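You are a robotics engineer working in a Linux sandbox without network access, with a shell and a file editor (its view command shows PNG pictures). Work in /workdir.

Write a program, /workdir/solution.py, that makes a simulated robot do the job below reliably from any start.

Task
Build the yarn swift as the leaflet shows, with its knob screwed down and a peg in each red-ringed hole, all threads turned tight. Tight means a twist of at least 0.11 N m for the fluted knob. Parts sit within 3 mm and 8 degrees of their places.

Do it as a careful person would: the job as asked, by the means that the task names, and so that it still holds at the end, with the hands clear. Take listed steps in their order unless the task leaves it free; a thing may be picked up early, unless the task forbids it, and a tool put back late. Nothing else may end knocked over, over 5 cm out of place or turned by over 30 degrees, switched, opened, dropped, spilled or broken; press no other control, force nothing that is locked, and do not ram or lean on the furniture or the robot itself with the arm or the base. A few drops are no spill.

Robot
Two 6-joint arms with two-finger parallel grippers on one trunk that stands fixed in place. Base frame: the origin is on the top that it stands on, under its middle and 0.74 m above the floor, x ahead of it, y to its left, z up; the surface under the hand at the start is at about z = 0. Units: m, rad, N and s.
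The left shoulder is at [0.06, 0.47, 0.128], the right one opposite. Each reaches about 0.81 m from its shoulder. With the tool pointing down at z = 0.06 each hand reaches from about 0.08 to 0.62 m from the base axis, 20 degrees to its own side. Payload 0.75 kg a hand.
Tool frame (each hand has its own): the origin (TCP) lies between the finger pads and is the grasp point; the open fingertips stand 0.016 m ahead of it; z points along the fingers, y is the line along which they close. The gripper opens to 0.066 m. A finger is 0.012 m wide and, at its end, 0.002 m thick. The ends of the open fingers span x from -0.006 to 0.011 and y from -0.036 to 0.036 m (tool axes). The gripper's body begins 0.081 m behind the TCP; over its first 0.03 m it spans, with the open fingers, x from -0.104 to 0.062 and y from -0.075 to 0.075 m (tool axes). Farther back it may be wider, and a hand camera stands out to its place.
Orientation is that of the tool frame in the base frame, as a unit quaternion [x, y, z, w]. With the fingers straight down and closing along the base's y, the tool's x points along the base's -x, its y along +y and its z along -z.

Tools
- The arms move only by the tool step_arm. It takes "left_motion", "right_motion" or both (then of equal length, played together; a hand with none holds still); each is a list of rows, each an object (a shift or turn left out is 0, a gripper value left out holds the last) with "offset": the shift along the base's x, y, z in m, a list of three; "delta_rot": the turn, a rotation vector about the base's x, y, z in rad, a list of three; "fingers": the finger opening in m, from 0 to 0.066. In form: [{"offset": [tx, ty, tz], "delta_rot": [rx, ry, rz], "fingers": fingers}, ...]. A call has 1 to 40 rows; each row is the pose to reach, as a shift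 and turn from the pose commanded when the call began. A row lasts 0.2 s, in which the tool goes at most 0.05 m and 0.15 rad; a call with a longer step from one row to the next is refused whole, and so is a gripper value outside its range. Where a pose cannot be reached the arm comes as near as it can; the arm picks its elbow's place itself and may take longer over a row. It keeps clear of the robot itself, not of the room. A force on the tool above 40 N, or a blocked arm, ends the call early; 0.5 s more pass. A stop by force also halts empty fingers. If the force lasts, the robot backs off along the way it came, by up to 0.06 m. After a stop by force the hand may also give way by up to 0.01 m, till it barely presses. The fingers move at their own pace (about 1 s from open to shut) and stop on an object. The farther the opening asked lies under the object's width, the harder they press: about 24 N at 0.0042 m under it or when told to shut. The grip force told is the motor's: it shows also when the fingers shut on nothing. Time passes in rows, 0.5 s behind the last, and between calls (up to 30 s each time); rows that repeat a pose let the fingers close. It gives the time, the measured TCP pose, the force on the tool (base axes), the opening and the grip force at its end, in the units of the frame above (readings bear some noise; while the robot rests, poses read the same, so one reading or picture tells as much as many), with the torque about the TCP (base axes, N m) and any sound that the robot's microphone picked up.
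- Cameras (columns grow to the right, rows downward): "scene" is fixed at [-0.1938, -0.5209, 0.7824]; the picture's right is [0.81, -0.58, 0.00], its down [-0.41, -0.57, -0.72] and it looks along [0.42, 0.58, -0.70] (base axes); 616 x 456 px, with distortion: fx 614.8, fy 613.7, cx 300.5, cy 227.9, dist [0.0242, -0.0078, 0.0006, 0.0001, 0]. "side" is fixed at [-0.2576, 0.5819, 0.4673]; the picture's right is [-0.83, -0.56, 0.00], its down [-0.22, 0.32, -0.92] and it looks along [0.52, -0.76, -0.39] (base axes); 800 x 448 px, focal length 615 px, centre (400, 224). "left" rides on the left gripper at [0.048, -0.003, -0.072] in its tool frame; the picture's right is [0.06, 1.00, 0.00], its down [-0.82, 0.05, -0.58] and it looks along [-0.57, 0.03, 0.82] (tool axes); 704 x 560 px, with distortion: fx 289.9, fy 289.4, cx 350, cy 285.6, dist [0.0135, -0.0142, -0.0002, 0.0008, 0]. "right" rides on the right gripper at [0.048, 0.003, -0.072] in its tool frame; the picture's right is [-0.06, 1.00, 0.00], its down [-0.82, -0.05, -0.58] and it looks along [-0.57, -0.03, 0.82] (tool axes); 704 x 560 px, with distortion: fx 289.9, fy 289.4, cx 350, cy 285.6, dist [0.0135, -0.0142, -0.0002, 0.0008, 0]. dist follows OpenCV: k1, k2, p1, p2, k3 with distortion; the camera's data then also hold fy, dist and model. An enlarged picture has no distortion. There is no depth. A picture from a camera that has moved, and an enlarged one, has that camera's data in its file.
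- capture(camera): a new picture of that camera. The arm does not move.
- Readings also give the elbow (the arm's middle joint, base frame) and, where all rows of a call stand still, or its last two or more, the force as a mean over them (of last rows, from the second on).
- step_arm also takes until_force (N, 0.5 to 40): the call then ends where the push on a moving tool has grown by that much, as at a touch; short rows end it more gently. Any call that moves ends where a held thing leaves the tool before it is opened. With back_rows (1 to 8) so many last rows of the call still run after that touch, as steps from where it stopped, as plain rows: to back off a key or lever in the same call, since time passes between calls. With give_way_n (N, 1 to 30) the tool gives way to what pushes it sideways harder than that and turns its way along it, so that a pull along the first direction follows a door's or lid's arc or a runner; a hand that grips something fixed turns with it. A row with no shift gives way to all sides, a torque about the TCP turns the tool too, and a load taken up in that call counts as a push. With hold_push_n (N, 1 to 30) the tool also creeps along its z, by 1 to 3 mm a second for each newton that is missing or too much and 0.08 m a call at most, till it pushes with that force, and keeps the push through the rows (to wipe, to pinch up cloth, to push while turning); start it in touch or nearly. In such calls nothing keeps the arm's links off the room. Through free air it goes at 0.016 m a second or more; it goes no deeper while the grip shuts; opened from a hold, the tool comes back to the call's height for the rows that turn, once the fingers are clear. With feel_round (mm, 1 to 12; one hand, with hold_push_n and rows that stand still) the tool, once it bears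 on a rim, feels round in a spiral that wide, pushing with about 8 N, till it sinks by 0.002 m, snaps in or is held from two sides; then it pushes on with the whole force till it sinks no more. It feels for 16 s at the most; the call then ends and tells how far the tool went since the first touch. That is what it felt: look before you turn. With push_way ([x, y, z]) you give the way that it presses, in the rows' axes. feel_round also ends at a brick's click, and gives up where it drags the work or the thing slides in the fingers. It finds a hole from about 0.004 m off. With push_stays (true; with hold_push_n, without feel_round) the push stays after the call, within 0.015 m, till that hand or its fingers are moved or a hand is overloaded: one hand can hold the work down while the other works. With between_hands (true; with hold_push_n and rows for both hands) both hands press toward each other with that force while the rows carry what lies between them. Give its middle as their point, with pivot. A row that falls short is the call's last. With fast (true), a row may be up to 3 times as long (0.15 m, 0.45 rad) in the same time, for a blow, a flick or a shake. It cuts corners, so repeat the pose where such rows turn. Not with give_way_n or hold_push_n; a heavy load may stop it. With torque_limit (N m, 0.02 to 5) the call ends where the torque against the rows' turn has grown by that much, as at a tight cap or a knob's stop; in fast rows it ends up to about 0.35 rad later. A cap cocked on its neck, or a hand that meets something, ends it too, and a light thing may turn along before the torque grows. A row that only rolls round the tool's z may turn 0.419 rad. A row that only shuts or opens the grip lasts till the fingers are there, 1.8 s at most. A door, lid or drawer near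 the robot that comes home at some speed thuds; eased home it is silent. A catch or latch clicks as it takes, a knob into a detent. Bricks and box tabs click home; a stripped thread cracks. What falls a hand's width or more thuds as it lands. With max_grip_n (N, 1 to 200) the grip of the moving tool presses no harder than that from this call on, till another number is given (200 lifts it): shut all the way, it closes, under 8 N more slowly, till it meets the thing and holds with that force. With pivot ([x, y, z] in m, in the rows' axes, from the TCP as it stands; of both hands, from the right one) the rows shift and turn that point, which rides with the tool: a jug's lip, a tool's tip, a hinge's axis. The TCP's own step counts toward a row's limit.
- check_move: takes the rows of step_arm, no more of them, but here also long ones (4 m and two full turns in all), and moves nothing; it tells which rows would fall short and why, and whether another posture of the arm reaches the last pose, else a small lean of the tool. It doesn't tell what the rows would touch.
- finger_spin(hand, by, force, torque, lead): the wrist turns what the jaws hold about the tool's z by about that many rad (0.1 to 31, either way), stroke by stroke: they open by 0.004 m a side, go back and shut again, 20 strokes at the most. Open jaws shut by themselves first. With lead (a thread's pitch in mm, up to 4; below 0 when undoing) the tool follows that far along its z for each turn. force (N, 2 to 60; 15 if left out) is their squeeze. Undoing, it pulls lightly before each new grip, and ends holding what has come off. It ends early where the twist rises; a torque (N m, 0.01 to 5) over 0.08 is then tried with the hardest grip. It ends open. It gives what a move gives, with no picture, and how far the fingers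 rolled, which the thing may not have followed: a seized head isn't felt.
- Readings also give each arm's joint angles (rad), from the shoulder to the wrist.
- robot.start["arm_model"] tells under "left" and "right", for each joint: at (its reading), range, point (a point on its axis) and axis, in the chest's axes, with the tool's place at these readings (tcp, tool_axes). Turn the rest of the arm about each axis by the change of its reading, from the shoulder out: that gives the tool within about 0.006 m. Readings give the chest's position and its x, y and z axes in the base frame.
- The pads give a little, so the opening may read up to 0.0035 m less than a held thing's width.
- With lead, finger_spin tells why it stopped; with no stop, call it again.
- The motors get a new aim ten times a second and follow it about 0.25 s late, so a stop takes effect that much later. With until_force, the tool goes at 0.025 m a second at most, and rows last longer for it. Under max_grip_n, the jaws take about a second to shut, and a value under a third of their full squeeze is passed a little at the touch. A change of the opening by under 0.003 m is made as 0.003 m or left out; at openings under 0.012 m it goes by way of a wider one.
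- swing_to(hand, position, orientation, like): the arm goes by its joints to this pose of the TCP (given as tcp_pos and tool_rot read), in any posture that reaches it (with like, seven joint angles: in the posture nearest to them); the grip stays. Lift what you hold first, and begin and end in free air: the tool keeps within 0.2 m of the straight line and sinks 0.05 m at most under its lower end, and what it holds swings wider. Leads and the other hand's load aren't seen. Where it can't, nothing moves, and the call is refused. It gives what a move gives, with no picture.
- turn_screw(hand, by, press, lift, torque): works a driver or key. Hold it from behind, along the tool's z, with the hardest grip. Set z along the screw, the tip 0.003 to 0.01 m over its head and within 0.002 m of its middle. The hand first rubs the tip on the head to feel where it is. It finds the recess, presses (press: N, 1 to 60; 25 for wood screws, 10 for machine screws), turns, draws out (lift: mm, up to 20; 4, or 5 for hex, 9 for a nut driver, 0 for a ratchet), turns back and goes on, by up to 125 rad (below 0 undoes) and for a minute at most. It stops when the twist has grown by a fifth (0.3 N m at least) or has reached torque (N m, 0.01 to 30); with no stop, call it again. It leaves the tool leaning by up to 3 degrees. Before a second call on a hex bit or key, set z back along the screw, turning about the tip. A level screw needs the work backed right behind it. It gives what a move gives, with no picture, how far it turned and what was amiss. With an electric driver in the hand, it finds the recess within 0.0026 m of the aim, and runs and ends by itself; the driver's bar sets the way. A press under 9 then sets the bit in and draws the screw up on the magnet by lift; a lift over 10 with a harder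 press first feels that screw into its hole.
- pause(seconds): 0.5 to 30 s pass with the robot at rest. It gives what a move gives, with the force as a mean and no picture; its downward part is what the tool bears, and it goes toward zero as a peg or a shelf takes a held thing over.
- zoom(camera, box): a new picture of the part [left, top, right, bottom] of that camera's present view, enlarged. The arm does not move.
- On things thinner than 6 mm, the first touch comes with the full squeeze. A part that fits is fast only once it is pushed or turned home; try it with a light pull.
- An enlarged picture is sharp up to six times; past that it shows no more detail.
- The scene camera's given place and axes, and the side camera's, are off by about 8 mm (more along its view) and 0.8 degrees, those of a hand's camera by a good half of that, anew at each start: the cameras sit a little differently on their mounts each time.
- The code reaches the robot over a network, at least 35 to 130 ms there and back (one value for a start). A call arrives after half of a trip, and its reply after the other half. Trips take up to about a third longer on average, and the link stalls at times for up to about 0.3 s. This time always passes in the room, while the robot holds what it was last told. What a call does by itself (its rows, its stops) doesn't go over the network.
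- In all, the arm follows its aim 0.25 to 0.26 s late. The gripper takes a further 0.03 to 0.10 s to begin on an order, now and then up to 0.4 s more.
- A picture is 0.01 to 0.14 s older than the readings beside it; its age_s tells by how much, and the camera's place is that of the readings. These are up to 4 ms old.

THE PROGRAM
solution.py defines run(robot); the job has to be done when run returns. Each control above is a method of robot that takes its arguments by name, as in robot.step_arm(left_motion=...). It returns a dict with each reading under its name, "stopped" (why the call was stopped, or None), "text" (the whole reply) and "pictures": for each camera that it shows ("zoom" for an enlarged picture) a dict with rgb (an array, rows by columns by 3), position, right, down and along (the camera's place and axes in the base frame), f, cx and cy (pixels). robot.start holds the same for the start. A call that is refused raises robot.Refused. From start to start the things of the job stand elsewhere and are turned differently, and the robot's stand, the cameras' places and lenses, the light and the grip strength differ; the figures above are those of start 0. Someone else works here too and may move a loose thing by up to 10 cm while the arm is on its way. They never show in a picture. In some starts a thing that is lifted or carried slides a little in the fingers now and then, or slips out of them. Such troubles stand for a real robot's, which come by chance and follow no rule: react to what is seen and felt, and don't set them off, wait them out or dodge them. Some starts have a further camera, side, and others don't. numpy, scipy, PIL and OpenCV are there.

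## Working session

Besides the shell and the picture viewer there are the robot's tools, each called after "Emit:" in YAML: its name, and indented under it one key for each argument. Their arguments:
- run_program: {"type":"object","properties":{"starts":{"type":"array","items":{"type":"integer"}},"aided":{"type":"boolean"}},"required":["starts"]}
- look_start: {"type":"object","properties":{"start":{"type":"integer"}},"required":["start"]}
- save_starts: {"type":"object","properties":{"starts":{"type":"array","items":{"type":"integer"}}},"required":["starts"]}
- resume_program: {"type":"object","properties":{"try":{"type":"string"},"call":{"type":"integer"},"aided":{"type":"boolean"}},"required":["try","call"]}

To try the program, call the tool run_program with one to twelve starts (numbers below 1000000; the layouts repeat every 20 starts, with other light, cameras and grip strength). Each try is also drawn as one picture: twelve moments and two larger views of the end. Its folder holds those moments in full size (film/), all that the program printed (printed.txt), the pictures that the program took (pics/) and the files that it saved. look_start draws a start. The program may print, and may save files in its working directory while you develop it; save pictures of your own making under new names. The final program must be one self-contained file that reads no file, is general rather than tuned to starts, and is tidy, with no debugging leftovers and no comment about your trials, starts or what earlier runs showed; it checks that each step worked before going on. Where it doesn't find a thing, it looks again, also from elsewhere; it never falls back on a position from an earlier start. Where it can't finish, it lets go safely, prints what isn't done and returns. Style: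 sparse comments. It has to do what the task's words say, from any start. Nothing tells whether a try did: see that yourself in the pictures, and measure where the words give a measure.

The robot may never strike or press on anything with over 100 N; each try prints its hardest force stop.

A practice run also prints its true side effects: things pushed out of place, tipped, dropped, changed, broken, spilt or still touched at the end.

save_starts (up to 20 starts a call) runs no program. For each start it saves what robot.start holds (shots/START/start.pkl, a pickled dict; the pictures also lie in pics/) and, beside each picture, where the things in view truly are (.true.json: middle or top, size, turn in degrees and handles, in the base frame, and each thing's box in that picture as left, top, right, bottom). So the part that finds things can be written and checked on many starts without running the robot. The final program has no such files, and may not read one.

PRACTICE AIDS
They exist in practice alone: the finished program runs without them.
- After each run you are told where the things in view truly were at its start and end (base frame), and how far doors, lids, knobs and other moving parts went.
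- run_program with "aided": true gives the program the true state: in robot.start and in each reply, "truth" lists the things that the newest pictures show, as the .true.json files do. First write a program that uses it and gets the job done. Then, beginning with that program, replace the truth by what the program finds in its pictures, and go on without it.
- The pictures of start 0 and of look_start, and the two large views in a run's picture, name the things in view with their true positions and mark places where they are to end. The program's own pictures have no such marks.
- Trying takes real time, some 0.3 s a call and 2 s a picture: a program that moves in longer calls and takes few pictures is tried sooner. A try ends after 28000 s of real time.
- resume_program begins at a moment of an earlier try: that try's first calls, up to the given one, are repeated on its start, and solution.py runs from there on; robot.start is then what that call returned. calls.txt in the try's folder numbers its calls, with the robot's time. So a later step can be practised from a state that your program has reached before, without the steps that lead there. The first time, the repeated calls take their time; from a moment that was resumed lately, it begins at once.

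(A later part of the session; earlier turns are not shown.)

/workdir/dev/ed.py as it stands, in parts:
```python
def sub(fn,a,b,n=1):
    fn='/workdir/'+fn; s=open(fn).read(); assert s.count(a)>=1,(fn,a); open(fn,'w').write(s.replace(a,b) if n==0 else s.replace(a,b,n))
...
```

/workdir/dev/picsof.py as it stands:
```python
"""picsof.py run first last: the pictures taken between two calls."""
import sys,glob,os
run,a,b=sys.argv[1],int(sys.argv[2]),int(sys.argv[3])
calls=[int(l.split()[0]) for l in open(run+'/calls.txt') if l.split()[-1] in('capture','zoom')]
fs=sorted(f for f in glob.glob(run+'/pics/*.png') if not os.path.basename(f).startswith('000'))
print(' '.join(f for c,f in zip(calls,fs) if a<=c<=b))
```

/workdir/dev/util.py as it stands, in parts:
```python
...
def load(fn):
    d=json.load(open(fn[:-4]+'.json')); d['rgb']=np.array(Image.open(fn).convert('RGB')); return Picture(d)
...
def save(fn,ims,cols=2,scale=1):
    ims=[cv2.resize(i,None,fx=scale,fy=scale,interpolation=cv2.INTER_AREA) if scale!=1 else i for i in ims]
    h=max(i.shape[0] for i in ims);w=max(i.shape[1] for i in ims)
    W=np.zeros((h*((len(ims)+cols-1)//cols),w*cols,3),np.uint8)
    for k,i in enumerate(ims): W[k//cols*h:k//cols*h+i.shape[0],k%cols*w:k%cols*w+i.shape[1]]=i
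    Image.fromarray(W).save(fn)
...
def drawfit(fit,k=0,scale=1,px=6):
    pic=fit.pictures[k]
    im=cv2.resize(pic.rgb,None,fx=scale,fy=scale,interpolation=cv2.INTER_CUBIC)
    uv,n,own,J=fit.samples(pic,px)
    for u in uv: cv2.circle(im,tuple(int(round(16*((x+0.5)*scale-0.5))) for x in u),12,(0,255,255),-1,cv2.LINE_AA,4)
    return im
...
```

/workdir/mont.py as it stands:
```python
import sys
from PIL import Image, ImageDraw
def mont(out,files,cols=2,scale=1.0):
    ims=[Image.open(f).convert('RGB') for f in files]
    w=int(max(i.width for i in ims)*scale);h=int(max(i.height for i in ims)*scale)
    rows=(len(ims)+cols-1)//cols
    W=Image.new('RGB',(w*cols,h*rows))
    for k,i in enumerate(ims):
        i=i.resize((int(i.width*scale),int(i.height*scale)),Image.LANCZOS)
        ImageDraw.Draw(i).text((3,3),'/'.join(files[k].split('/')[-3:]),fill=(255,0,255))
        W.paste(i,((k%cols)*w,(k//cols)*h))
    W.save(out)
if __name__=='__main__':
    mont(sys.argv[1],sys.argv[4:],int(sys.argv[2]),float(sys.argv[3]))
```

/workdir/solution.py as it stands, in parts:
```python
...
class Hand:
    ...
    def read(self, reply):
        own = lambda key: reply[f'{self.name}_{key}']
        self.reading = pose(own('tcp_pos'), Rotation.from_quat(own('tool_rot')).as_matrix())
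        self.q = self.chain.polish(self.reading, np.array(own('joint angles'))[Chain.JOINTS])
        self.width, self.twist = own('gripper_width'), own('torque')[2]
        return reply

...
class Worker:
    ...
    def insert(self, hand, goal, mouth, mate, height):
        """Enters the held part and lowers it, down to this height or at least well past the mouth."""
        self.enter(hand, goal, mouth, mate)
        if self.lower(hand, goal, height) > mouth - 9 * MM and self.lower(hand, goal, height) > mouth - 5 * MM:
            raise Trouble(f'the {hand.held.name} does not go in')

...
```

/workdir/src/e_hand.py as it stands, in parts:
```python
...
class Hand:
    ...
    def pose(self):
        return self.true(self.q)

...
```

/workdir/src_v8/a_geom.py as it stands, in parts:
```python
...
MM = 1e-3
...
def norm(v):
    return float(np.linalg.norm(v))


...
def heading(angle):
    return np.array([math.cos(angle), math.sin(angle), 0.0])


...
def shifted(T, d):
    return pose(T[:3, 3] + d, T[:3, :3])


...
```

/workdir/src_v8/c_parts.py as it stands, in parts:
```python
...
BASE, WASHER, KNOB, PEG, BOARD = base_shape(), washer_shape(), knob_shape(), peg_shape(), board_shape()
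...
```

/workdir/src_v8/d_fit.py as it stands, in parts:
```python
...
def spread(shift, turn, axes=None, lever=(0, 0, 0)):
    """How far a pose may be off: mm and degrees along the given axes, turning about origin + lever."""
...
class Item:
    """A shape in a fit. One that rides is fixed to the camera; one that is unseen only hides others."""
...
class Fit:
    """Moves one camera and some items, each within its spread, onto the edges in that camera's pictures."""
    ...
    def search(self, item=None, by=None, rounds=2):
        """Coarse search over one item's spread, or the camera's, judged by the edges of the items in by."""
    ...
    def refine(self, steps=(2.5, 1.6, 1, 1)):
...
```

```bash
cd /workdir; R=runs/048_start1007; grep pause $R/calls.txt; grep pause runs/058_start2073/calls.txt; a=$(grep pause $R/calls.txt | awk '{print $1}' | tr '\n' ' '); set -- $a; b=$(grep pause runs/058_start2073/calls.txt | awk '{print $1}'); python mont.py /tmp/m.png 4 0.45 $(python dev/picsof.py $R $(($1-4)) $(($1+3)) | tr ' ' '\n' | tail -3) $(python dev/picsof.py $R $(($2-3)) $(($2+3))| tr ' ' '\n' | tail -3) $(python dev/picsof.py $R $(($3-8)) $(($3-1)) | tr ' ' '\n' | tail -3) $(python dev/picsof.py runs/058_start2073 $((b-4)) $((b+3)) | tr ' ' '\n' | tail -3)
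```

```text
122 254.6 s pause
135 290.9 s pause
418 895.9 s pause
122 247.8 s pause
```

View /tmp/m.png

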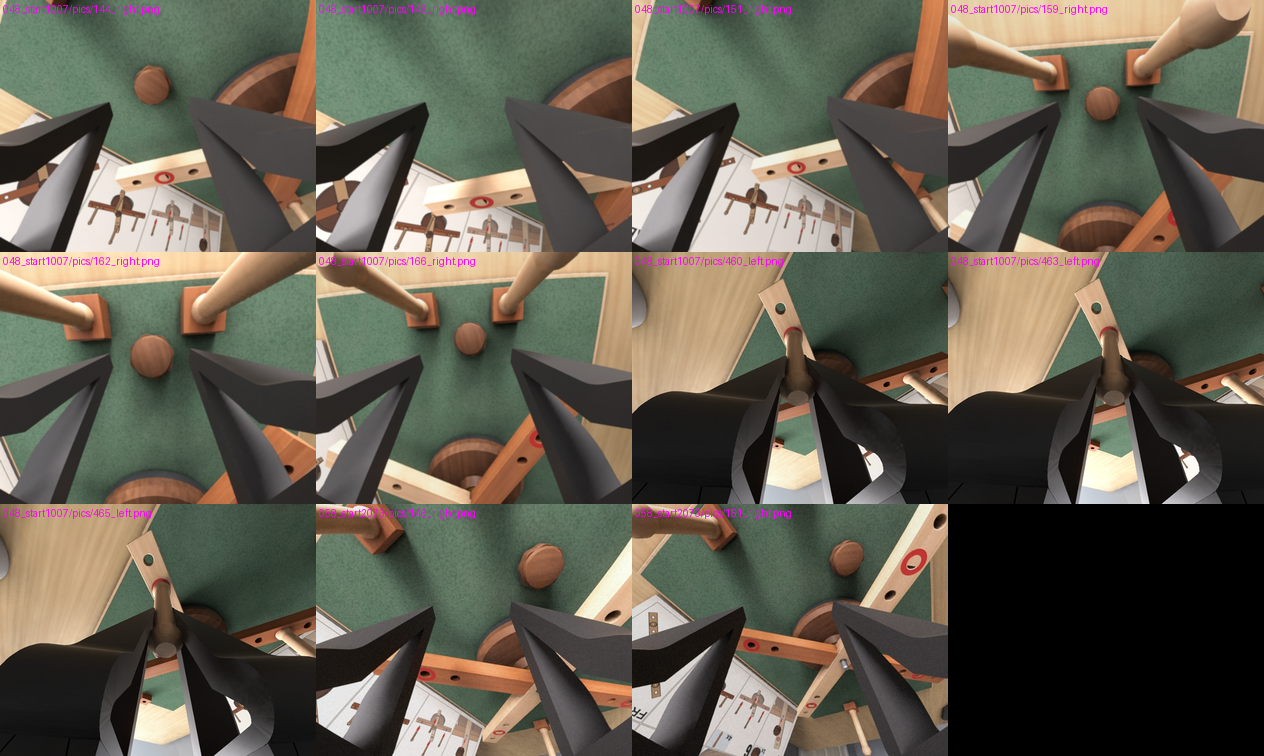

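```bash
cd /workdir; cat src/d_fit.py | sed -n 1,164p; grep -n knob runs/046_start224/looks.txt | sed -n 1,400p | awk 'NR%12==0' | cut -c1-220 | head -8; cat dev/held.py | head -40
```

```text
from c_parts import *


# ---------------------------------------------------------------- fitting shapes to pictures

def spread(shift, turn, axes=None, lever=(0, 0, 0)):
    """How far a pose may be off: mm and degrees along the given axes, turning about origin + lever."""
    R = np.eye(3) if axes is None else axes[:3, :3]
    S = np.zeros((6, 6))
    S[:3, :3] = R * (np.ones(3) * shift * MM)
    S[3:, 3:] = R * (np.ones(3) * turn * DEG)
    S[:3, 3:] = np.cross(lever, S[3:, 3:].T).T
    return S


class Item:
    """A shape in a fit. One that rides is fixed to the camera; one that is unseen only hides others."""

    def __init__(self, shape, T, loose=None, rides=False, unseen=False, parent=None):
        self.shape, self.T, self.rides, self.unseen, self.parent = shape, T, rides, unseen, parent
        self.loose = np.zeros((6, 6)) if loose is None else loose
        self.support, self.shown, self.off = 0.0, 0, np.zeros(6)

    @property
    def lineage(self):
        return [self] + (self.parent.lineage if self.parent else [])

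    @property
    def found(self):
        return self.support > 0.45 and self.shown > 25

    @property
    def missing(self):
        return self.support < 0.3 and self.shown > 40


class Fit:
    """Moves one camera and some items, each within its spread, onto the edges in that camera's pictures."""

    def __init__(self, pictures, items, camera_loose=None):
        self.pictures, self.items = pictures, items
        self.camera = pictures[0].pose
        self.camera_loose = np.zeros((6, 6)) if camera_loose is None else camera_loose
        self.state = np.zeros(6 + 6 * len(items))
        self.rng = np.random.default_rng(0)
        self.covariance = np.eye(len(self.state))

    def visible(self, picture, item, spacing):
        eye = apply(inv(item.T), self.camera[:3, 3])
        points, tangents, _ = item.shape.edges(eye, spacing * max(norm(eye), 0.08) / picture.f[0])
        points, tangents = apply(item.T, points), tangents @ item.T[:3, :3].T
        keep = picture.inside(picture.project(points))
        for other in self.items:
            if keep.any():
                back = inv(other.T)
                keep[keep] = ~other.shape.hides(apply(back, points[keep]), apply(back, self.camera[:3, 3]),
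                                                -0.15 * MM if other is item else 0.3 * MM)
        return points[keep], tangents[keep]

    def samples(self, picture, spacing, chosen=None):
        """Pixels, normals, groups (two an item: edges across and along it) and derivatives by the state."""
        picture.pose = self.camera
        parts = []
        for k, item in enumerate(self.items):
            if item.unseen or (chosen is not None and item not in chosen):
                continue
            P, tangents = self.visible(picture, item, spacing)
            local = apply(inv(self.camera), P)
            by_point = np.zeros((len(P), 2, 3))
            by_point[:, [0, 1], [0, 1]] = 1
            by_point[:, :, 2] = -local[:, :2] / local[:, 2:]
            by_point = (by_point * picture.f[:, None] / local[:, 2, None, None]) @ self.camera[:3, :3].T
            about = lambda T: np.concatenate([by_point, np.cross((P - T[:3, 3])[:, None], by_point)], axis=2)
            J = np.zeros((len(P), 2, len(self.state)))
            for mover in item.lineage:
                i = 6 + 6 * self.items.index(mover)
                J[:, :, i:i + 6] = about(mover.T) @ mover.loose
            if not item.rides:
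                J[:, :, :6] = -about(self.camera) @ self.camera_loose
            t = np.einsum('nij,nj->ni', by_point, tangents)
            normal = np.c_[-t[:, 1], t[:, 0]] / (np.linalg.norm(t, axis=1)[:, None] + 1e-9)
            parts.append((picture.pixels(local), normal, 2 * k + (np.abs(tangents @ item.T[:3, 0]) > 0.8), J))
        return [np.concatenate(column) for column in zip(*parts)]

    def advance(self, d):
        self.state += d
        camera = moved(self.camera, self.camera_loose @ d[:6])
        own = {item: moved(item.T, item.loose @ d[6 + 6 * k:12 + 6 * k]) @ inv(item.T)
               for k, item in enumerate(self.items)}
        for k, item in enumerate(self.items):
            for mover in item.lineage:
                item.T = own[mover] @ item.T
            if item.rides:
                item.T = camera @ inv(self.camera) @ item.T
            item.off = self.state[6 + 6 * k:12 + 6 * k]
        self.camera = camera
        for picture in self.pictures:
            picture.pose = camera

    def search(self, item=None, by=None, rounds=2):
        """Coarse search over one item's spread, or the camera's, judged by the edges of the items in by."""
        by = by or ([item] if item else [i for i in self.items if not i.rides])
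        first = 6 + 6 * self.items.index(item) if item else 0
        span = slice(first, first + 6)
        picture, limit = self.pictures[0], 60.0
        for _ in range(rounds):
            uv, normal, _, J = self.samples(picture, 5, by)
            if len(uv) < 10:
                return self
            pick = self.rng.permutation(len(uv))[:260]
            uv, normal, J = uv[pick], normal[pick], J[pick][:, :, span]
            way = direction_of(*normal.T)
            stiffness = np.einsum('nia,nib->ab', J, J) / len(uv)
            reach = min(limit, math.sqrt(np.linalg.eigvalsh(stiffness)[-1]) + 1e-3)
            best, scale = np.zeros((1, 6)), (1e3 if limit == 60.0 else reach)
            for blur in [b for b in (16, 8, 4, 2) if b <= max(reach / 2, 2)] + [1]:
                root = np.linalg.cholesky(np.linalg.inv(np.eye(6) / 1.4 + stiffness / scale ** 2))
                count = 5000 if len(best) == 1 else 2000
                scatter = self.rng.normal(size=(count, 6)) @ root.T
                tries = np.vstack([best, best[np.arange(count) % len(best)] + scatter])
                maps = picture.edge_maps(blur)
                u, v = (np.clip((uv[:, i] + 0.5 + tries @ J[:, i].T) / 2, 0, maps.shape[2 - i] - 1).astype(np.int32)
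                        for i in (0, 1))
                score = maps[way, v, u].mean(1) - 0.002 * ((tries + self.state[span]) ** 2).sum(1)
                best, scale = tries[np.argsort(-score)[:40]], 0.7 * blur
            d = np.zeros(len(self.state))
            d[span] = best[0]
            self.advance(d)
            limit = 8.0
        return self

    def refine(self, steps=(2.5, 1.6, 1, 1)):
        for step in steps:
            rows = []
            for picture in self.pictures:
                uv, normal, group, J = self.samples(picture, 5)
                if len(uv):
                    rows.append((*picture.find_edges(uv, normal, step), group, np.einsum('ni,nia->na', normal, J)))
            if not rows:
                return self
            offset, strength, glare, group, J = (np.concatenate(column) for column in zip(*rows))
            d = np.zeros(len(self.state))
            for _ in range(6):
                weight = strength ** 2 / (1 + ((offset - J @ d) / (0.9 * step)) ** 2) ** 2 / step ** 2
                information = J.T @ (J * weight[:, None]) + np.eye(len(d))
                d = np.linalg.solve(information, J.T @ (weight * offset) - self.state)
            self.advance(d)
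        self.covariance = np.linalg.inv(information)
        good = (strength > 0.4) & (np.abs(offset - J @ d) < 1.2 * step)
        counts = np.where(glare & ~good, 0.3, 1.0)
        for k, item in enumerate(self.items):
            parts = [group == 2 * k, group == 2 * k + 1, group // 2 == k]
            if not item.unseen:
                item.shown = int(parts[2].sum())
                item.support = min((good[part].sum() / counts[part].sum() for part in parts
                                    if part.sum() >= min(20, item.shown) > 0), default=0.0)
        return self

    @property
    def support(self):
        return sum(item.support * item.shown for item in self.items) / (sum(item.shown for item in self.items) + 1)

    def camera_covariance(self):
        return self.camera_loose @ self.covariance[:6, :6] @ self.camera_loose.T
"""held.py run ckcall step: replays a step, drawing the held part's fit at each look."""
import sys
from rp import *
run,call,step=sys.argv[1],int(sys.argv[2]),sys.argv[3]
R,B=resume(run,call); b=B.bench; ims=[]
old=Bench.look
def look(s,hand,*a,**k):
    items=old(s,hand,*a,**k)
    if hand.held:
        pic=s.picture; keep=pic.pose; pic.pose=hand.pose@hand.mount
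        im=draw(pic,[(hand.held.shape,hand.held.T)],3,3); pic.pose=keep
        raw=cv2.resize(pic.rgb,None,fx=3,fy=3,interpolation=cv2.INTER_CUBIC)
        box=np.s_[500:1040,860:1260]
        im=np.vstack([raw[box],im[box]]).copy(); cv2.putText(im,str(R.k),(5,20),0,0.7,(255,0,255),2); ims.append(im)
        print(R.k,'grip',hand.grip[:3,3]/MM,rotvec(hand.grip[:3,:3]@DOWN)/DEG,'sup %.2f'%items[hand.held].support,'tool z %.1f'%(hand.pose[2,3]/MM),'off',(hand.held.T[:3,3]-b.base.T[:3,3])/MM,'w %.1f'%(hand.width/MM))
    return items
Bench.look=look
try: getattr(B,step)()
except (End,Trouble) as e: print('end',e)
save('/tmp/m.png',ims,len(ims),min(1,1900/400/len(ims)))
```

```bash
cd /workdir; head -c 700 runs/046_start224/looks.txt; echo; grep -n "Starting\|take " runs/046_start224/printed.txt | cut -c1-150 | head -14; cat dev/util.py | head -50
```

```text
look1 @7 l d=14.3mm 6.3deg boa:0.89/92 bas:0.89/201 pal:0.94/17 was:0.93/41 peg:0.85/27 peg:0.80/58
look2 @9 l d=1.8mm 0.1deg boa:0.88/166 bas:0.76/259 pal:0.95/183 was:0.96/39 peg:0.67/48
look3 @13 r d=10.4mm 3.1deg boa:0.79/107 bas:0.81/81 bro:0.91/141 pal:0.97/179 was:0.96/26 kno:0.09/53 peg:0.84/34 peg:0.79/56
look4 @15 r d=5.3mm 0.9deg boa:0.95/194 bas:0.84/219 pal:0.90/101 kno:0.77/53 peg:0.57/30 peg:0.87/39 peg:0.73/57
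look5 @17 r d=3.4mm 0.3deg boa:0.97/84 bas:0.85/70 pal:1.00/84 kno:0.73/52 peg:0.94/54 peg:0.87/29
look6 @21 l d=1.1mm 0.3deg boa:1.00/49 *bas:0.85/352 pal:0.95/145
look7 @23 l d=0.2mm 0.1deg boa:1.00/49 *bas:0.85/378 pal:0.90/148
look8 @33 l d=0.4mm 0.1deg boa:1.00/49 
import sys,json,pickle,glob,os; sys.path[:0]=['/workdir/src','/workdir/dev']
from d_fit import *
from PIL import Image
from scipy.optimize import least_squares
np.set_printoptions(precision=4,suppress=True,linewidth=200)
def load(fn):
    d=json.load(open(fn[:-4]+'.json')); d['rgb']=np.array(Image.open(fn).convert('RGB')); return Picture(d)
def visible(pic,items,k,px=6):
    sh,T=items[k]
    eye=apply(inv(T),pic.pose[:3,3])
    P,Tn,cv=sh.edges(eye,px*norm(eye)/pic.f[0])
    W=apply(T,P); uv=pic.project(W); ok=pic.inside(uv)
    for s2,T2 in items:
        I=inv(T2); ok[ok]&=~s2.hides(apply(I,W[ok]),apply(I,pic.pose[:3,3]))
    return P[ok],Tn[ok],cv[ok]
def draw(pic,items,scale=1,px=6):
    im=cv2.resize(pic.rgb,None,fx=scale,fy=scale,interpolation=cv2.INTER_CUBIC)
    for k in range(len(items)):
        P,_,_=visible(pic,items,k,px)
        for u in pic.project(apply(items[k][1],P)):
            cv2.circle(im,tuple(int(round(16*((x+0.5)*scale-0.5))) for x in u),12,(0,255,255),-1,cv2.LINE_AA,4)
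    return im
def save(fn,ims,cols=2,scale=1):
    ims=[cv2.resize(i,None,fx=scale,fy=scale,interpolation=cv2.INTER_AREA) if scale!=1 else i for i in ims]
    h=max(i.shape[0] for i in ims);w=max(i.shape[1] for i in ims)
    W=np.zeros((h*((len(ims)+cols-1)//cols),w*cols,3),np.uint8)
    for k,i in enumerate(ims): W[k//cols*h:k//cols*h+i.shape[0],k%cols*w:k%cols*w+i.shape[1]]=i
    Image.fromarray(W).save(fn)
def rd(r,h): return pose(r[h+'_tcp_pos'],Rotation.from_quat(r[h+'_tool_rot']).as_matrix())
def runpics(run):
    """[(log index, Picture, last readings)]"""
    L=pickle.load(open(run+'/log.pkl','rb'))
    fs=[f for f in sorted(glob.glob(run+'/pics/*.png'),key=lambda f:int(os.path.basename(f).split('_')[0])) if not os.path.basename(f).startswith('000')]
    out=[];last=L[0][2]
    for i,(name,k,r) in enumerate(L):
        if 'left_tcp_pos' in r: last=r
        if i and r['pictures']: out.append((i,fs[len(out)],k,last))
    return out
def mount(h):
    s=1 if h=='left' else -1
    u,_,vt=np.linalg.svd(np.array([[0.06*s,1,0],[-0.82,0.05*s,-0.58],[-0.57,0.03*s,0.82]]).T)
    return pose([0.048,-0.003*s,-0.072],u@vt)

def drawfit(fit,k=0,scale=1,px=6):
    pic=fit.pictures[k]
    im=cv2.resize(pic.rgb,None,fx=scale,fy=scale,interpolation=cv2.INTER_CUBIC)
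    uv,n,own,J=fit.samples(pic,px)
    for u in uv: cv2.circle(im,tuple(int(round(16*((x+0.5)*scale-0.5))) for x in u),12,(0,255,255),-1,cv2.LINE_AA,4)
    return im
def world0():
```

```bash
cd /workdir; python - <<'E'
import re,glob,numpy as np
from collections import Counter
S=[];low=[]
for f in sorted(glob.glob('runs/04[2-6]*/looks.txt')):
    for l in open(f):
        m=re.search(r'\*kno:([\d.]+)/(\d+)',l)
        if m and int(m[2])>25:
            S.append(float(m[1]))
            if float(m[1])<0.56: low.append((f.split('/')[1][-8:],l.split()[1],m[1],m[2]))
S=np.array(S); print(len(S),np.histogram(S,[0,.1,.2,.3,.35,.4,.45,.5,.55,.6,.7,.8,1.01])[0]); print(low)
E
cat > /tmp/k.py <<'E'
import sys; sys.path[:0]=['/workdir/dev']
from util import *
ims=[]
for fn,px in (('runs/048_start1007/pics/162_right.png',(338,232)),('runs/048_start1007/pics/159_right.png',(342,230)),('runs/048_start1007/pics/166_right.png',(342,193)),('runs/048_start1007/pics/144_right.png',(339,190))):
    p=load(fn); ray=p.pose[:3,:3]@np.r_[(np.array(px)-p.centre)/p.f,1]; e=p.pose[:3,3]
    at=e+ray*(0.024-e[2])/ray[2]
    it=Item(KNOB,pose([*at[:2],0.009]),spread((3,3,8),(3,3,0)))
    f=Fit([p],[it]).search(it).refine(); print(fn,it.support,it.shown,it.T[:3,3])
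    s=6;x,y=px;box=np.s_[(y-60)*s:(y+60)*s,(x-60)*s:(x+60)*s]
    ims+=[drawfit(f,0,s,5)[box]]
save('/tmp/m.png',ims,4,0.5)
E
python /tmp/k.py
```

```text
375 [  1   1   0   0   0   3   2   6  21 157 174  10]
[('start202', '@177', '0.51', '98'), ('start217', '@116', '0.50', '94'), ('start218', '@116', '0.03', '94'), ('start218', '@116', '0.11', '92'), ('start219', '@106', '0.49', '124'), ('start224', '@161', '0.53', '99'), ('start224', '@163', '0.43', '117'), ('start224', '@163', '0.43', '117'), ('start224', '@175', '0.42', '99'), ('start224', '@175', '0.45', '99'), ('start233', '@160', '0.55', '145'), ('start233', '@169', '0.55', '143'), ('start236', '@130', '0.53', '107'), ('start244', '@172', '0.54', '86'), ('start244', '@174', '0.53', '102')]
runs/048_start1007/pics/162_right.png 0.5681818181818182 107 [ 0.3509 -0.1522  0.0217]
runs/048_start1007/pics/159_right.png 0.5555555555555556 89 [ 0.3514 -0.1526  0.0223]
runs/048_start1007/pics/166_right.png 0.6129032258064516 82 [ 0.3514 -0.1524  0.0231]
runs/048_start1007/pics/144_right.png 0.5942028985507246 109 [ 0.4062 -0.0837  0.019 ]
```

View /tmp/m.png

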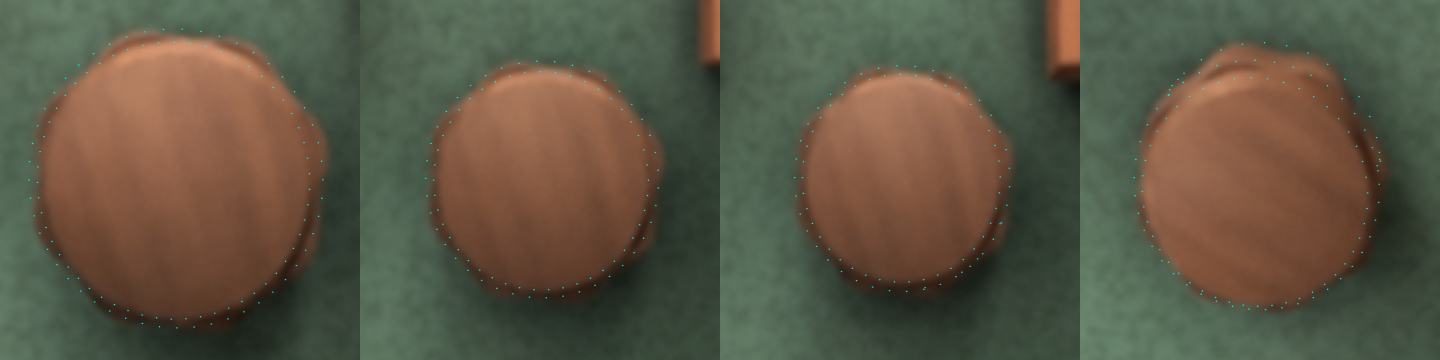

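```bash
cd /workdir; cat > /tmp/k.py <<'E'
import sys; sys.path[:0]=['/workdir/dev']
from util import *
rng=np.random.default_rng(1); res=[]
for fn,px in (('runs/048_start1007/pics/162_right.png',(338,232)),('runs/048_start1007/pics/159_right.png',(342,230)),('runs/048_start1007/pics/144_right.png',(339,190)),('runs/047_start261/pics/144_right.png',(355,225)),('runs/047_start261/pics/166_left.png',(343,176)),('runs/047_start261/pics/178_right.png',(349,152)),('runs/047_start261/pics/142_right.png',(354,217))):
    p=load(fn); ray=p.pose[:3,:3]@np.r_[(np.array(px)-p.centre)/p.f,1]; e=p.pose[:3,3]
    at=e+ray*(0.024-e[2])/ray[2]
    it=Item(KNOB,pose([*at[:2],0.009]),spread((3,3,8),(3,3,0)))
    Fit([p],[it]).search(it).refine(); T=it.T
    for k in range(60):
        d=heading(rng.uniform(0,7))*rng.uniform(4,60)*MM
        j=Item(KNOB,shifted(T,d),spread((2,2,0.1),0)); Fit([p],[j]).search(j).refine()
        res.append((norm(j.T[:3,3]-T[:3,3])/MM,j.support,j.shown))
res=np.array(res); bad=res[(res[:,0]>2.5)&(res[:,2]>25)]; ok=res[res[:,0]<=2.5]
print('wrong',len(bad),np.sort(bad[:,1])[-12:].round(2),bad[np.argsort(bad[:,1])[-12:],0].round(1)); print('right',len(ok),np.sort(ok[:,1])[:10].round(2))
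E
python /tmp/k.py
```

```text
wrong 345 [0.2  0.21 0.21 0.22 0.23 0.23 0.23 0.26 0.26 0.28 0.28 0.33] [20.  33.2 33.2 23.3  9.2 14.9 31.  52.7 41.  34.4 20.4 46.8]
right 75 [0.35 0.37 0.38 0.38 0.38 0.41 0.43 0.44 0.44 0.45]
```

```bash
cd /workdir; python - <<'E'
import sys; sys.path.insert(0,'dev')
from ed import *
sub('src/d_fit.py','''        return self.support > 0.45 and self.shown > 25
''','''        """The knob's flutes stray from its round shape, so less is asked of it."""
        return self.support > (0.37 if self.shape is KNOB and not self.rides else 0.45) and self.shown > 25
''')
E
python dev/build.py; cp solution.py dev/single_059.py; awk 'length>120' solution.py; python -c "import ast;ast.parse(open('solution.py').read())"
```

```text
(no output)
```

Emit:
run_program:
  starts: [3000,3001,3002,3003,3004,3005,3006,3007,3008,3009,3010,3011]

```text
start 3000: the program ran to its end; ended at 850 s after 407 calls; force stops 0; side effects: none; picture: runs/059_start3000/film.png
truly, at the start (base frame, m): swift base middle [0.25, 0.0, 0.044], turned -90.0 degrees; thick bearing washer middle [0.247, 0.104, 0.013], turned 97.0 degrees; brown swift arm middle [0.135, 0.0, 0.017], turned -90.0 degrees; pale swift arm middle [0.36, -0.042, 0.017], turned 93.0 degrees; skein peg middle [0.295, -0.23, 0.063], turned -90.0 degrees; skein peg middle [0.295, 0.23, 0.063], turned -90.0 degrees; skein peg middle [0.205, -0.23, 0.063], turned -90.0 degrees; skein peg middle [0.205, 0.23, 0.063], turned -90.0 degrees; fluted knob middle [0.285, -0.157, 0.02], turned 104.0 degrees; green felt board middle [0.26, 0.0, 0.013], turned -90.0 degrees; swift leaflet middle [0.53, 0.0, 0.133], turned -90.0 degrees
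truly, at the end (base frame, m): swift base middle [0.25, 0.0, 0.044], turned -90.0 degrees; thick bearing washer middle [0.25, 0.0, 0.047], turned 113.0 degrees; brown swift arm middle [0.25, 0.0, 0.059], turned -104.0 degrees; pale swift arm middle [0.25, 0.0, 0.059], turned -14.0 degrees; skein peg middle [0.22, -0.122, 0.105], turned -60.0 degrees; skein peg middle [0.28, 0.121, 0.105], turned -105.0 degrees; skein peg middle [0.372, -0.031, 0.103], turned -89.0 degrees; skein peg middle [0.13, 0.03, 0.107], turned -105.0 degrees; fluted knob middle [0.25, 0.0, 0.079], turned -152.0 degrees; door lever middle [0.672, 0.712, 0.281], turned to -0.0 degrees (shut 0.0, open 40.0)
truly, parts that move: door lever turns from 0 (shut) to 40 (open) degrees: -0 at the start, -0 to -0 on the way, -0 at the end
Starting over from here: the brown bar is not where it was
Starting over from here: the knob sits askew in the fingers

start 3001: the program ran to its end; ended at 765 s after 375 calls; force stops 0; side effects: none; picture: runs/059_start3001/film.png
truly, at the start (base frame, m): swift base middle [0.35, 0.05, 0.044], turned -90.0 degrees; thick bearing washer middle [0.367, 0.236, 0.013], turned 152.0 degrees; brown swift arm middle [0.206, 0.037, 0.017], turned -102.0 degrees; pale swift arm middle [0.475, 0.05, 0.017], turned -90.0 degrees; skein peg middle [0.395, -0.18, 0.063], turned -90.0 degrees; skein peg middle [0.395, 0.28, 0.063], turned -90.0 degrees; skein peg middle [0.305, -0.18, 0.063], turned -90.0 degrees; skein peg middle [0.305, 0.28, 0.063], turned -90.0 degrees; fluted knob middle [0.411, -0.11, 0.02], turned 135.0 degrees; green felt board middle [0.36, 0.05, 0.013], turned -90.0 degrees; swift leaflet middle [0.63, 0.05, 0.133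], turned -90.0 degrees
truly, at the end (base frame, m): swift base middle [0.349, 0.051, 0.044], turned -91.0 degrees; thick bearing washer middle [0.348, 0.05, 0.047], turned -8.0 degrees; brown swift arm middle [0.349, 0.051, 0.059], turned -90.0 degrees; pale swift arm middle [0.349, 0.051, 0.059], turned 1.0 degrees; skein peg middle [0.35, -0.074, 0.105], turned -75.0 degrees; skein peg middle [0.348, 0.176, 0.105], turned -105.0 degrees; skein peg middle [0.225, 0.05, 0.107], turned -60.0 degrees; skein peg middle [0.475, 0.053, 0.103], turned -89.0 degrees; fluted knob middle [0.349, 0.051, 0.079], turned 171.0 degrees; wing nut middle [0.32, -0.481, -0.147], turned -90.0 degrees; wing nut middle [0.378, -0.481, -0.147], turned -90.0 degrees

start 3002: the program ran to its end; ended at 774 s after 373 calls; force stops 0; side effects: none; picture: runs/059_start3002/film.png
truly, at the start (base frame, m): swift base middle [0.35, 0.0, 0.044], turned -90.0 degrees; thick bearing washer middle [0.345, 0.183, 0.013], turned -17.0 degrees; brown swift arm middle [0.235, 0.0, 0.017], turned -90.0 degrees; pale swift arm middle [0.475, 0.0, 0.017], turned -90.0 degrees; skein peg middle [0.395, -0.23, 0.063], turned -90.0 degrees; skein peg middle [0.395, 0.23, 0.063], turned -90.0 degrees; skein peg middle [0.305, -0.23, 0.063], turned -90.0 degrees; skein peg middle [0.305, 0.23, 0.063], turned -90.0 degrees; fluted knob middle [0.39, -0.108, 0.02], turned -112.0 degrees; green felt board middle [0.36, 0.0, 0.013], turned -90.0 degrees; swift leaflet middle [0.63, 0.0, 0.133], turned -90.0 degrees
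truly, at the end (base frame, m): swift base middle [0.35, -0.001, 0.044], turned -91.0 degrees; thick bearing washer middle [0.35, -0.001, 0.047], turned -114.0 degrees; brown swift arm middle [0.351, -0.001, 0.059], turned -106.0 degrees; pale swift arm middle [0.351, -0.001, 0.059], turned -16.0 degrees; skein peg middle [0.316, -0.121, 0.105], turned -62.0 degrees; skein peg middle [0.385, 0.12, 0.105], turned -90.0 degrees; skein peg middle [0.471, -0.036, 0.103], turned -88.0 degrees; skein peg middle [0.232, 0.034, 0.107], turned -143.0 degrees; fluted knob middle [0.35, -0.001, 0.079], turned -49.0 degrees

start 3003: the program ran to its end; ended at 784 s after 391 calls; force stops 0; side effects: none; picture: runs/059_start3003/film.png
truly, at the start (base frame, m): swift base middle [0.342, 0.068, 0.044], turned -90.0 degrees; thick bearing washer middle [0.372, 0.255, 0.013], turned -96.0 degrees; brown swift arm middle [0.184, -0.056, 0.017], turned -79.0 degrees; pale swift arm middle [0.467, 0.069, 0.017], turned -90.0 degrees; skein peg middle [0.387, -0.162, 0.063], turned -90.0 degrees; skein peg middle [0.386, 0.298, 0.063], turned -90.0 degrees; skein peg middle [0.297, -0.162, 0.063], turned -90.0 degrees; skein peg middle [0.296, 0.298, 0.063], turned -90.0 degrees; fluted knob middle [0.379, -0.112, 0.02], turned 172.0 degrees; green felt board middle [0.352, 0.068, 0.013], turned -90.0 degrees; swift leaflet middle [0.63, 0.05, 0.133], turned -90.0 degrees
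truly, at the end (base frame, m): swift base middle [0.342, 0.069, 0.044], turned -90.0 degrees; thick bearing washer middle [0.342, 0.069, 0.047], turned 143.0 degrees; brown swift arm middle [0.342, 0.069, 0.059], turned -110.0 degrees; pale swift arm middle [0.342, 0.069, 0.059], turned -21.0 degrees; skein peg middle [0.298, -0.048, 0.105], turned -75.0 degrees; skein peg middle [0.226, 0.113, 0.107], turned -120.0 degrees; skein peg middle [0.46, 0.024, 0.103], turned -106.0 degrees; skein peg middle [0.386, 0.186, 0.105], turned -91.0 degrees; fluted knob middle [0.342, 0.069, 0.079], turned 172.0 degrees

start 3004: the program ran to its end; ended at 786 s after 390 calls; force stops 0; side effects: none; picture: runs/059_start3004/film.png
truly, at the start (base frame, m): swift base middle [0.325, 0.074, 0.044], turned -88.0 degrees; thick bearing washer middle [0.254, 0.188, 0.013], turned 165.0 degrees; brown swift arm middle [0.236, -0.251, 0.008], turned 175.0 degrees; pale swift arm middle [0.242, -0.056, 0.017], turned -3.0 degrees; skein peg middle [0.292, -0.171, 0.063], turned -90.0 degrees; skein peg middle [0.291, 0.289, 0.063], turned -90.0 degrees; skein peg middle [0.202, -0.171, 0.063], turned -90.0 degrees; skein peg middle [0.201, 0.289, 0.063], turned -90.0 degrees; fluted knob middle [0.244, -0.132, 0.02], turned 98.0 degrees; swift leaflet middle [0.53, 0.05, 0.133], turned -90.0 degrees; green felt board middle [0.257, 0.059, 0.013], turned -90.0 degrees; blue felt board middle [0.35, -0.216, -0.151], turned -90.0 degrees
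truly, at the end (base frame, m): swift base middle [0.288, 0.076, 0.044], turned -86.0 degrees; thick bearing washer middle [0.287, 0.076, 0.047], turned 150.0 degrees; brown swift arm middle [0.288, 0.076, 0.059], turned 30.0 degrees; pale swift arm middle [0.288, 0.076, 0.059], turned -60.0 degrees; skein peg middle [0.18, 0.013, 0.105], turned -57.0 degrees; skein peg middle [0.225, 0.185, 0.103], turned -106.0 degrees; skein peg middle [0.351, -0.031, 0.107], turned -93.0 degrees; skein peg middle [0.396, 0.14, 0.105], turned -91.0 degrees; fluted knob middle [0.288, 0.076, 0.079], turned -96.0 degrees

start 3005: the program ran to its end; ended at 722 s after 341 calls; force stops 0; side effects: none; picture: runs/059_start3005/film.png
truly, at the start (base frame, m): swift base middle [0.35, 0.05, 0.044], turned -90.0 degrees; thick bearing washer middle [0.394, 0.221, 0.013], turned 37.0 degrees; brown swift arm middle [0.248, 0.244, 0.017], turned -89.0 degrees; pale swift arm middle [0.475, 0.05, 0.017], turned -90.0 degrees; skein peg middle [0.395, -0.18, 0.063], turned -90.0 degrees; skein peg middle [0.395, 0.28, 0.063], turned -90.0 degrees; skein peg middle [0.305, -0.18, 0.063], turned -90.0 degrees; skein peg middle [0.305, 0.28, 0.063], turned -90.0 degrees; fluted knob middle [0.378, -0.118, 0.02], turned -70.0 degrees; green felt board middle [0.36, 0.05, 0.013], turned -90.0 degrees; swift leaflet middle [0.63, 0.05, 0.133], turned -90.0 degrees
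truly, at the end (base frame, m): swift base middle [0.349, 0.05, 0.044], turned -90.0 degrees; thick bearing washer middle [0.349, 0.051, 0.047], turned -113.0 degrees; brown swift arm middle [0.35, 0.051, 0.059], turned -105.0 degrees; pale swift arm middle [0.35, 0.05, 0.059], turned -15.0 degrees; skein peg middle [0.318, -0.071, 0.105], turned -75.0 degrees; skein peg middle [0.471, 0.019, 0.103], turned -104.0 degrees; skein peg middle [0.23, 0.082, 0.107], turned -60.0 degrees; skein peg middle [0.381, 0.172, 0.105], turned -104.0 degrees; fluted knob middle [0.349, 0.05, 0.079], turned -80.0 degrees

start 3006: the program ran to its end; ended at 777 s after 357 calls; force stops 0; side effects: none; picture: runs/059_start3006/film.png
truly, at the start (base frame, m): swift base middle [0.3, 0.05, 0.044], turned -90.0 degrees; thick bearing washer middle [0.349, 0.221, 0.013], turned 142.0 degrees; brown swift arm middle [0.144, 0.007, 0.017], turned -70.0 degrees; pale swift arm middle [0.425, 0.05, 0.017], turned -90.0 degrees; skein peg middle [0.345, -0.18, 0.063], turned -90.0 degrees; skein peg middle [0.345, 0.28, 0.063], turned -90.0 degrees; skein peg middle [0.255, -0.18, 0.063], turned -90.0 degrees; skein peg middle [0.255, 0.28, 0.063], turned -90.0 degrees; fluted knob middle [0.374, -0.079, 0.02], turned 12.0 degrees; green felt board middle [0.31, 0.05, 0.013], turned -90.0 degrees; swift leaflet middle [0.581, 0.047, 0.133], turned -90.0 degrees; blue felt board middle [0.4, -0.216, -0.151], turned -90.0 degrees
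truly, at the end (base frame, m): swift base middle [0.3, 0.051, 0.044], turned -90.0 degrees; thick bearing washer middle [0.299, 0.051, 0.047], turned -50.0 degrees; brown swift arm middle [0.3, 0.051, 0.059], turned -90.0 degrees; pale swift arm middle [0.3, 0.051, 0.059], turned 1.0 degrees; skein peg middle [0.175, 0.048, 0.107], turned -77.0 degrees; skein peg middle [0.426, 0.054, 0.103], turned -103.0 degrees; skein peg middle [0.299, -0.074, 0.105], turned -89.0 degrees; skein peg middle [0.3, 0.176, 0.105], turned -104.0 degrees; fluted knob middle [0.3, 0.051, 0.079], turned 31.0 degrees

start 3007: the program ran to its end; ended at 910 s after 450 calls; force stops 0; side effects: none; picture: runs/059_start3007/film.png
truly, at the start (base frame, m): swift base middle [0.35, 0.05, 0.044], turned -90.0 degrees; thick bearing washer middle [0.368, 0.216, 0.013], turned -143.0 degrees; brown swift arm middle [0.219, -0.117, 0.017], turned 88.0 degrees; pale swift arm middle [0.474, -0.093, 0.017], turned -95.0 degrees; skein peg middle [0.395, -0.18, 0.063], turned -90.0 degrees; skein peg middle [0.395, 0.28, 0.063], turned -90.0 degrees; skein peg middle [0.305, -0.18, 0.063], turned -90.0 degrees; skein peg middle [0.305, 0.28, 0.063], turned -90.0 degrees; fluted knob middle [0.407, -0.075, 0.02], turned 100.0 degrees; green felt board middle [0.36, 0.05, 0.013], turned -90.0 degrees; swift leaflet middle [0.63, 0.05, 0.133], turned -90.0 degrees
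truly, at the end (base frame, m): swift base middle [0.35, 0.051, 0.044], turned -90.0 degrees; thick bearing washer middle [0.35, 0.051, 0.047], turned -143.0 degrees; brown swift arm middle [0.35, 0.051, 0.059], turned 89.0 degrees; pale swift arm middle [0.35, 0.051, 0.059], turned 179.0 degrees; skein peg middle [0.226, 0.052, 0.107], turned -64.0 degrees; skein peg middle [0.476, 0.05, 0.103], turned -103.0 degrees; skein peg middle [0.348, -0.075, 0.105], turned -89.0 degrees; skein peg middle [0.353, 0.176, 0.105], turned -89.0 degrees; fluted knob middle [0.35, 0.051, 0.079], turned 13.0 degrees

start 3008: the program ran to its end; ended at 734 s after 347 calls; force stops 0; side effects: none; picture: runs/059_start3008/film.png
truly, at the start (base frame, m): swift base middle [0.246, 0.028, 0.044], turned 104.0 degrees; thick bearing washer middle [0.248, 0.26, 0.013], turned -105.0 degrees; brown swift arm middle [0.135, 0.05, 0.017], turned -90.0 degrees; pale swift arm middle [0.375, 0.05, 0.017], turned -90.0 degrees; skein peg middle [0.295, -0.18, 0.063], turned -90.0 degrees; skein peg middle [0.295, 0.28, 0.063], turned -90.0 degrees; skein peg middle [0.205, -0.18, 0.063], turned -90.0 degrees; skein peg middle [0.205, 0.28, 0.063], turned -90.0 degrees; fluted knob middle [0.25, -0.1, 0.02], turned -90.0 degrees; green felt board middle [0.26, 0.05, 0.013], turned -90.0 degrees; swift leaflet middle [0.53, 0.05, 0.133], turned -90.0 degrees
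truly, at the end (base frame, m): swift base middle [0.246, 0.028, 0.044], turned 103.0 degrees; thick bearing washer middle [0.247, 0.028, 0.047], turned 12.0 degrees; brown swift arm middle [0.246, 0.028, 0.059], turned -120.0 degrees; pale swift arm middle [0.246, 0.028, 0.059], turned -30.0 degrees; skein peg middle [0.183, -0.08, 0.105], turned -61.0 degrees; skein peg middle [0.137, 0.09, 0.103], turned -136.0 degrees; skein peg middle [0.354, -0.034, 0.107], turned -90.0 degrees; skein peg middle [0.309, 0.135, 0.105], turned -91.0 degrees; fluted knob middle [0.246, 0.028, 0.079], turned -1.0 degrees

start 3009: the program ran to its end; ended at 697 s after 342 calls; force stops 0; side effects: none; picture: runs/059_start3009/film.png
truly, at the start (base frame, m): swift base middle [0.35, 0.05, 0.044], turned -90.0 degrees; thick bearing washer middle [0.41, 0.155, 0.013], turned -175.0 degrees; brown swift arm middle [0.204, -0.019, 0.017], turned 93.0 degrees; pale swift arm middle [0.475, 0.05, 0.017], turned -90.0 degrees; skein peg middle [0.395, -0.18, 0.063], turned -90.0 degrees; skein peg middle [0.395, 0.28, 0.063], turned -90.0 degrees; skein peg middle [0.305, -0.18, 0.063], turned -90.0 degrees; skein peg middle [0.305, 0.28, 0.063], turned -90.0 degrees; fluted knob middle [0.414, -0.079, 0.02], turned 161.0 degrees; green felt board middle [0.36, 0.05, 0.013], turned -90.0 degrees; swift leaflet middle [0.635, 0.058, 0.133], turned -90.0 degrees
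truly, at the end (base frame, m): swift base middle [0.349, 0.051, 0.044], turned -91.0 degrees; thick bearing washer middle [0.348, 0.051, 0.047], turned 170.0 degrees; brown swift arm middle [0.349, 0.051, 0.059], turned 90.0 degrees; pale swift arm middle [0.349, 0.051, 0.059], turned 0.0 degrees; skein peg middle [0.348, -0.074, 0.105], turned -91.0 degrees; skein peg middle [0.35, 0.176, 0.105], turned -104.0 degrees; skein peg middle [0.225, 0.051, 0.107], turned -61.0 degrees; skein peg middle [0.475, 0.05, 0.103], turned -90.0 degrees; fluted knob middle [0.349, 0.051, 0.079], turned -93.0 degrees

start 3010: the program ran to its end; ended at 798 s after 384 calls; force stops 0; side effects: none; picture: runs/059_start3010/film.png
truly, at the start (base frame, m): swift base middle [0.3, -0.05, 0.044], turned -90.0 degrees; thick bearing washer middle [0.351, 0.05, 0.013], turned 85.0 degrees; brown swift arm middle [0.132, -0.043, 0.014], turned -84.0 degrees; pale swift arm middle [0.425, -0.05, 0.017], turned -90.0 degrees; skein peg middle [0.345, -0.28, 0.063], turned -90.0 degrees; skein peg middle [0.345, 0.18, 0.063], turned -90.0 degrees; skein peg middle [0.255, -0.28, 0.063], turned -90.0 degrees; skein peg middle [0.255, 0.18, 0.063], turned -90.0 degrees; fluted knob middle [0.316, -0.172, 0.02], turned -80.0 degrees
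truly, at the end (base frame, m): swift base middle [0.3, -0.05, 0.044], turned -90.0 degrees; thick bearing washer middle [0.299, -0.051, 0.047], turned 98.0 degrees; brown swift arm middle [0.3, -0.05, 0.059], turned -105.0 degrees; pale swift arm middle [0.3, -0.05, 0.059], turned 165.0 degrees; skein peg middle [0.267, -0.171, 0.105], turned -60.0 degrees; skein peg middle [0.179, -0.017, 0.105], turned -136.0 degrees; skein peg middle [0.421, -0.083, 0.105], turned -90.0 degrees; skein peg middle [0.333, 0.07, 0.105], turned -94.0 degrees; fluted knob middle [0.3, -0.05, 0.079], turned -8.0 degrees
Starting over from here: stopped in row 11 (right hand): the held thing left the tool; the commanded pose is now the measured one
Starting over from here: stopped in row 9 (right hand): the held thing left the tool; the commanded pose is now the measured one

start 3011: the program ran to its end; ended at 835 s after 403 calls; force stops 0; side effects: none; picture: runs/059_start3011/film.png
truly, at the start (base frame, m): swift base middle [0.35, -0.05, 0.044], turned -90.0 degrees; thick bearing washer middle [0.409, 0.063, 0.013], turned 101.0 degrees; brown swift arm middle [0.249, 0.259, 0.015], turned 94.0 degrees; pale swift arm middle [0.475, -0.05, 0.017], turned -90.0 degrees; skein peg middle [0.395, -0.28, 0.063], turned -90.0 degrees; skein peg middle [0.395, 0.18, 0.063], turned -90.0 degrees; skein peg middle [0.305, -0.28, 0.063], turned -90.0 degrees; skein peg middle [0.305, 0.18, 0.063], turned -90.0 degrees; fluted knob middle [0.468, -0.263, 0.02], turned -67.0 degrees; green felt board middle [0.36, -0.05, 0.013], turned -90.0 degrees; swift leaflet middle [0.632, -0.067, 0.133], turned -90.0 degrees
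truly, at the end (base frame, m): swift base middle [0.35, -0.051, 0.044], turned -90.0 degrees; thick bearing washer middle [0.35, -0.051, 0.047], turned 127.0 degrees; brown swift arm middle [0.351, -0.052, 0.059], turned 105.0 degrees; pale swift arm middle [0.35, -0.052, 0.059], turned -164.0 degrees; skein peg middle [0.384, -0.172, 0.105], turned -75.0 degrees; skein peg middle [0.317, 0.069, 0.105], turned -80.0 degrees; skein peg middle [0.471, -0.018, 0.105], turned -89.0 degrees; skein peg middle [0.23, -0.085, 0.105], turned -120.0 degrees; fluted knob middle [0.35, -0.051, 0.079], turned -20.0 degrees
Starting over from here: stopped in row 10 (left hand): the held thing left the tool; the commanded pose is now the measured one
Starting over from here: stopped in row 11 (left hand): the held thing left the tool; the commanded pose is now the measured one
```

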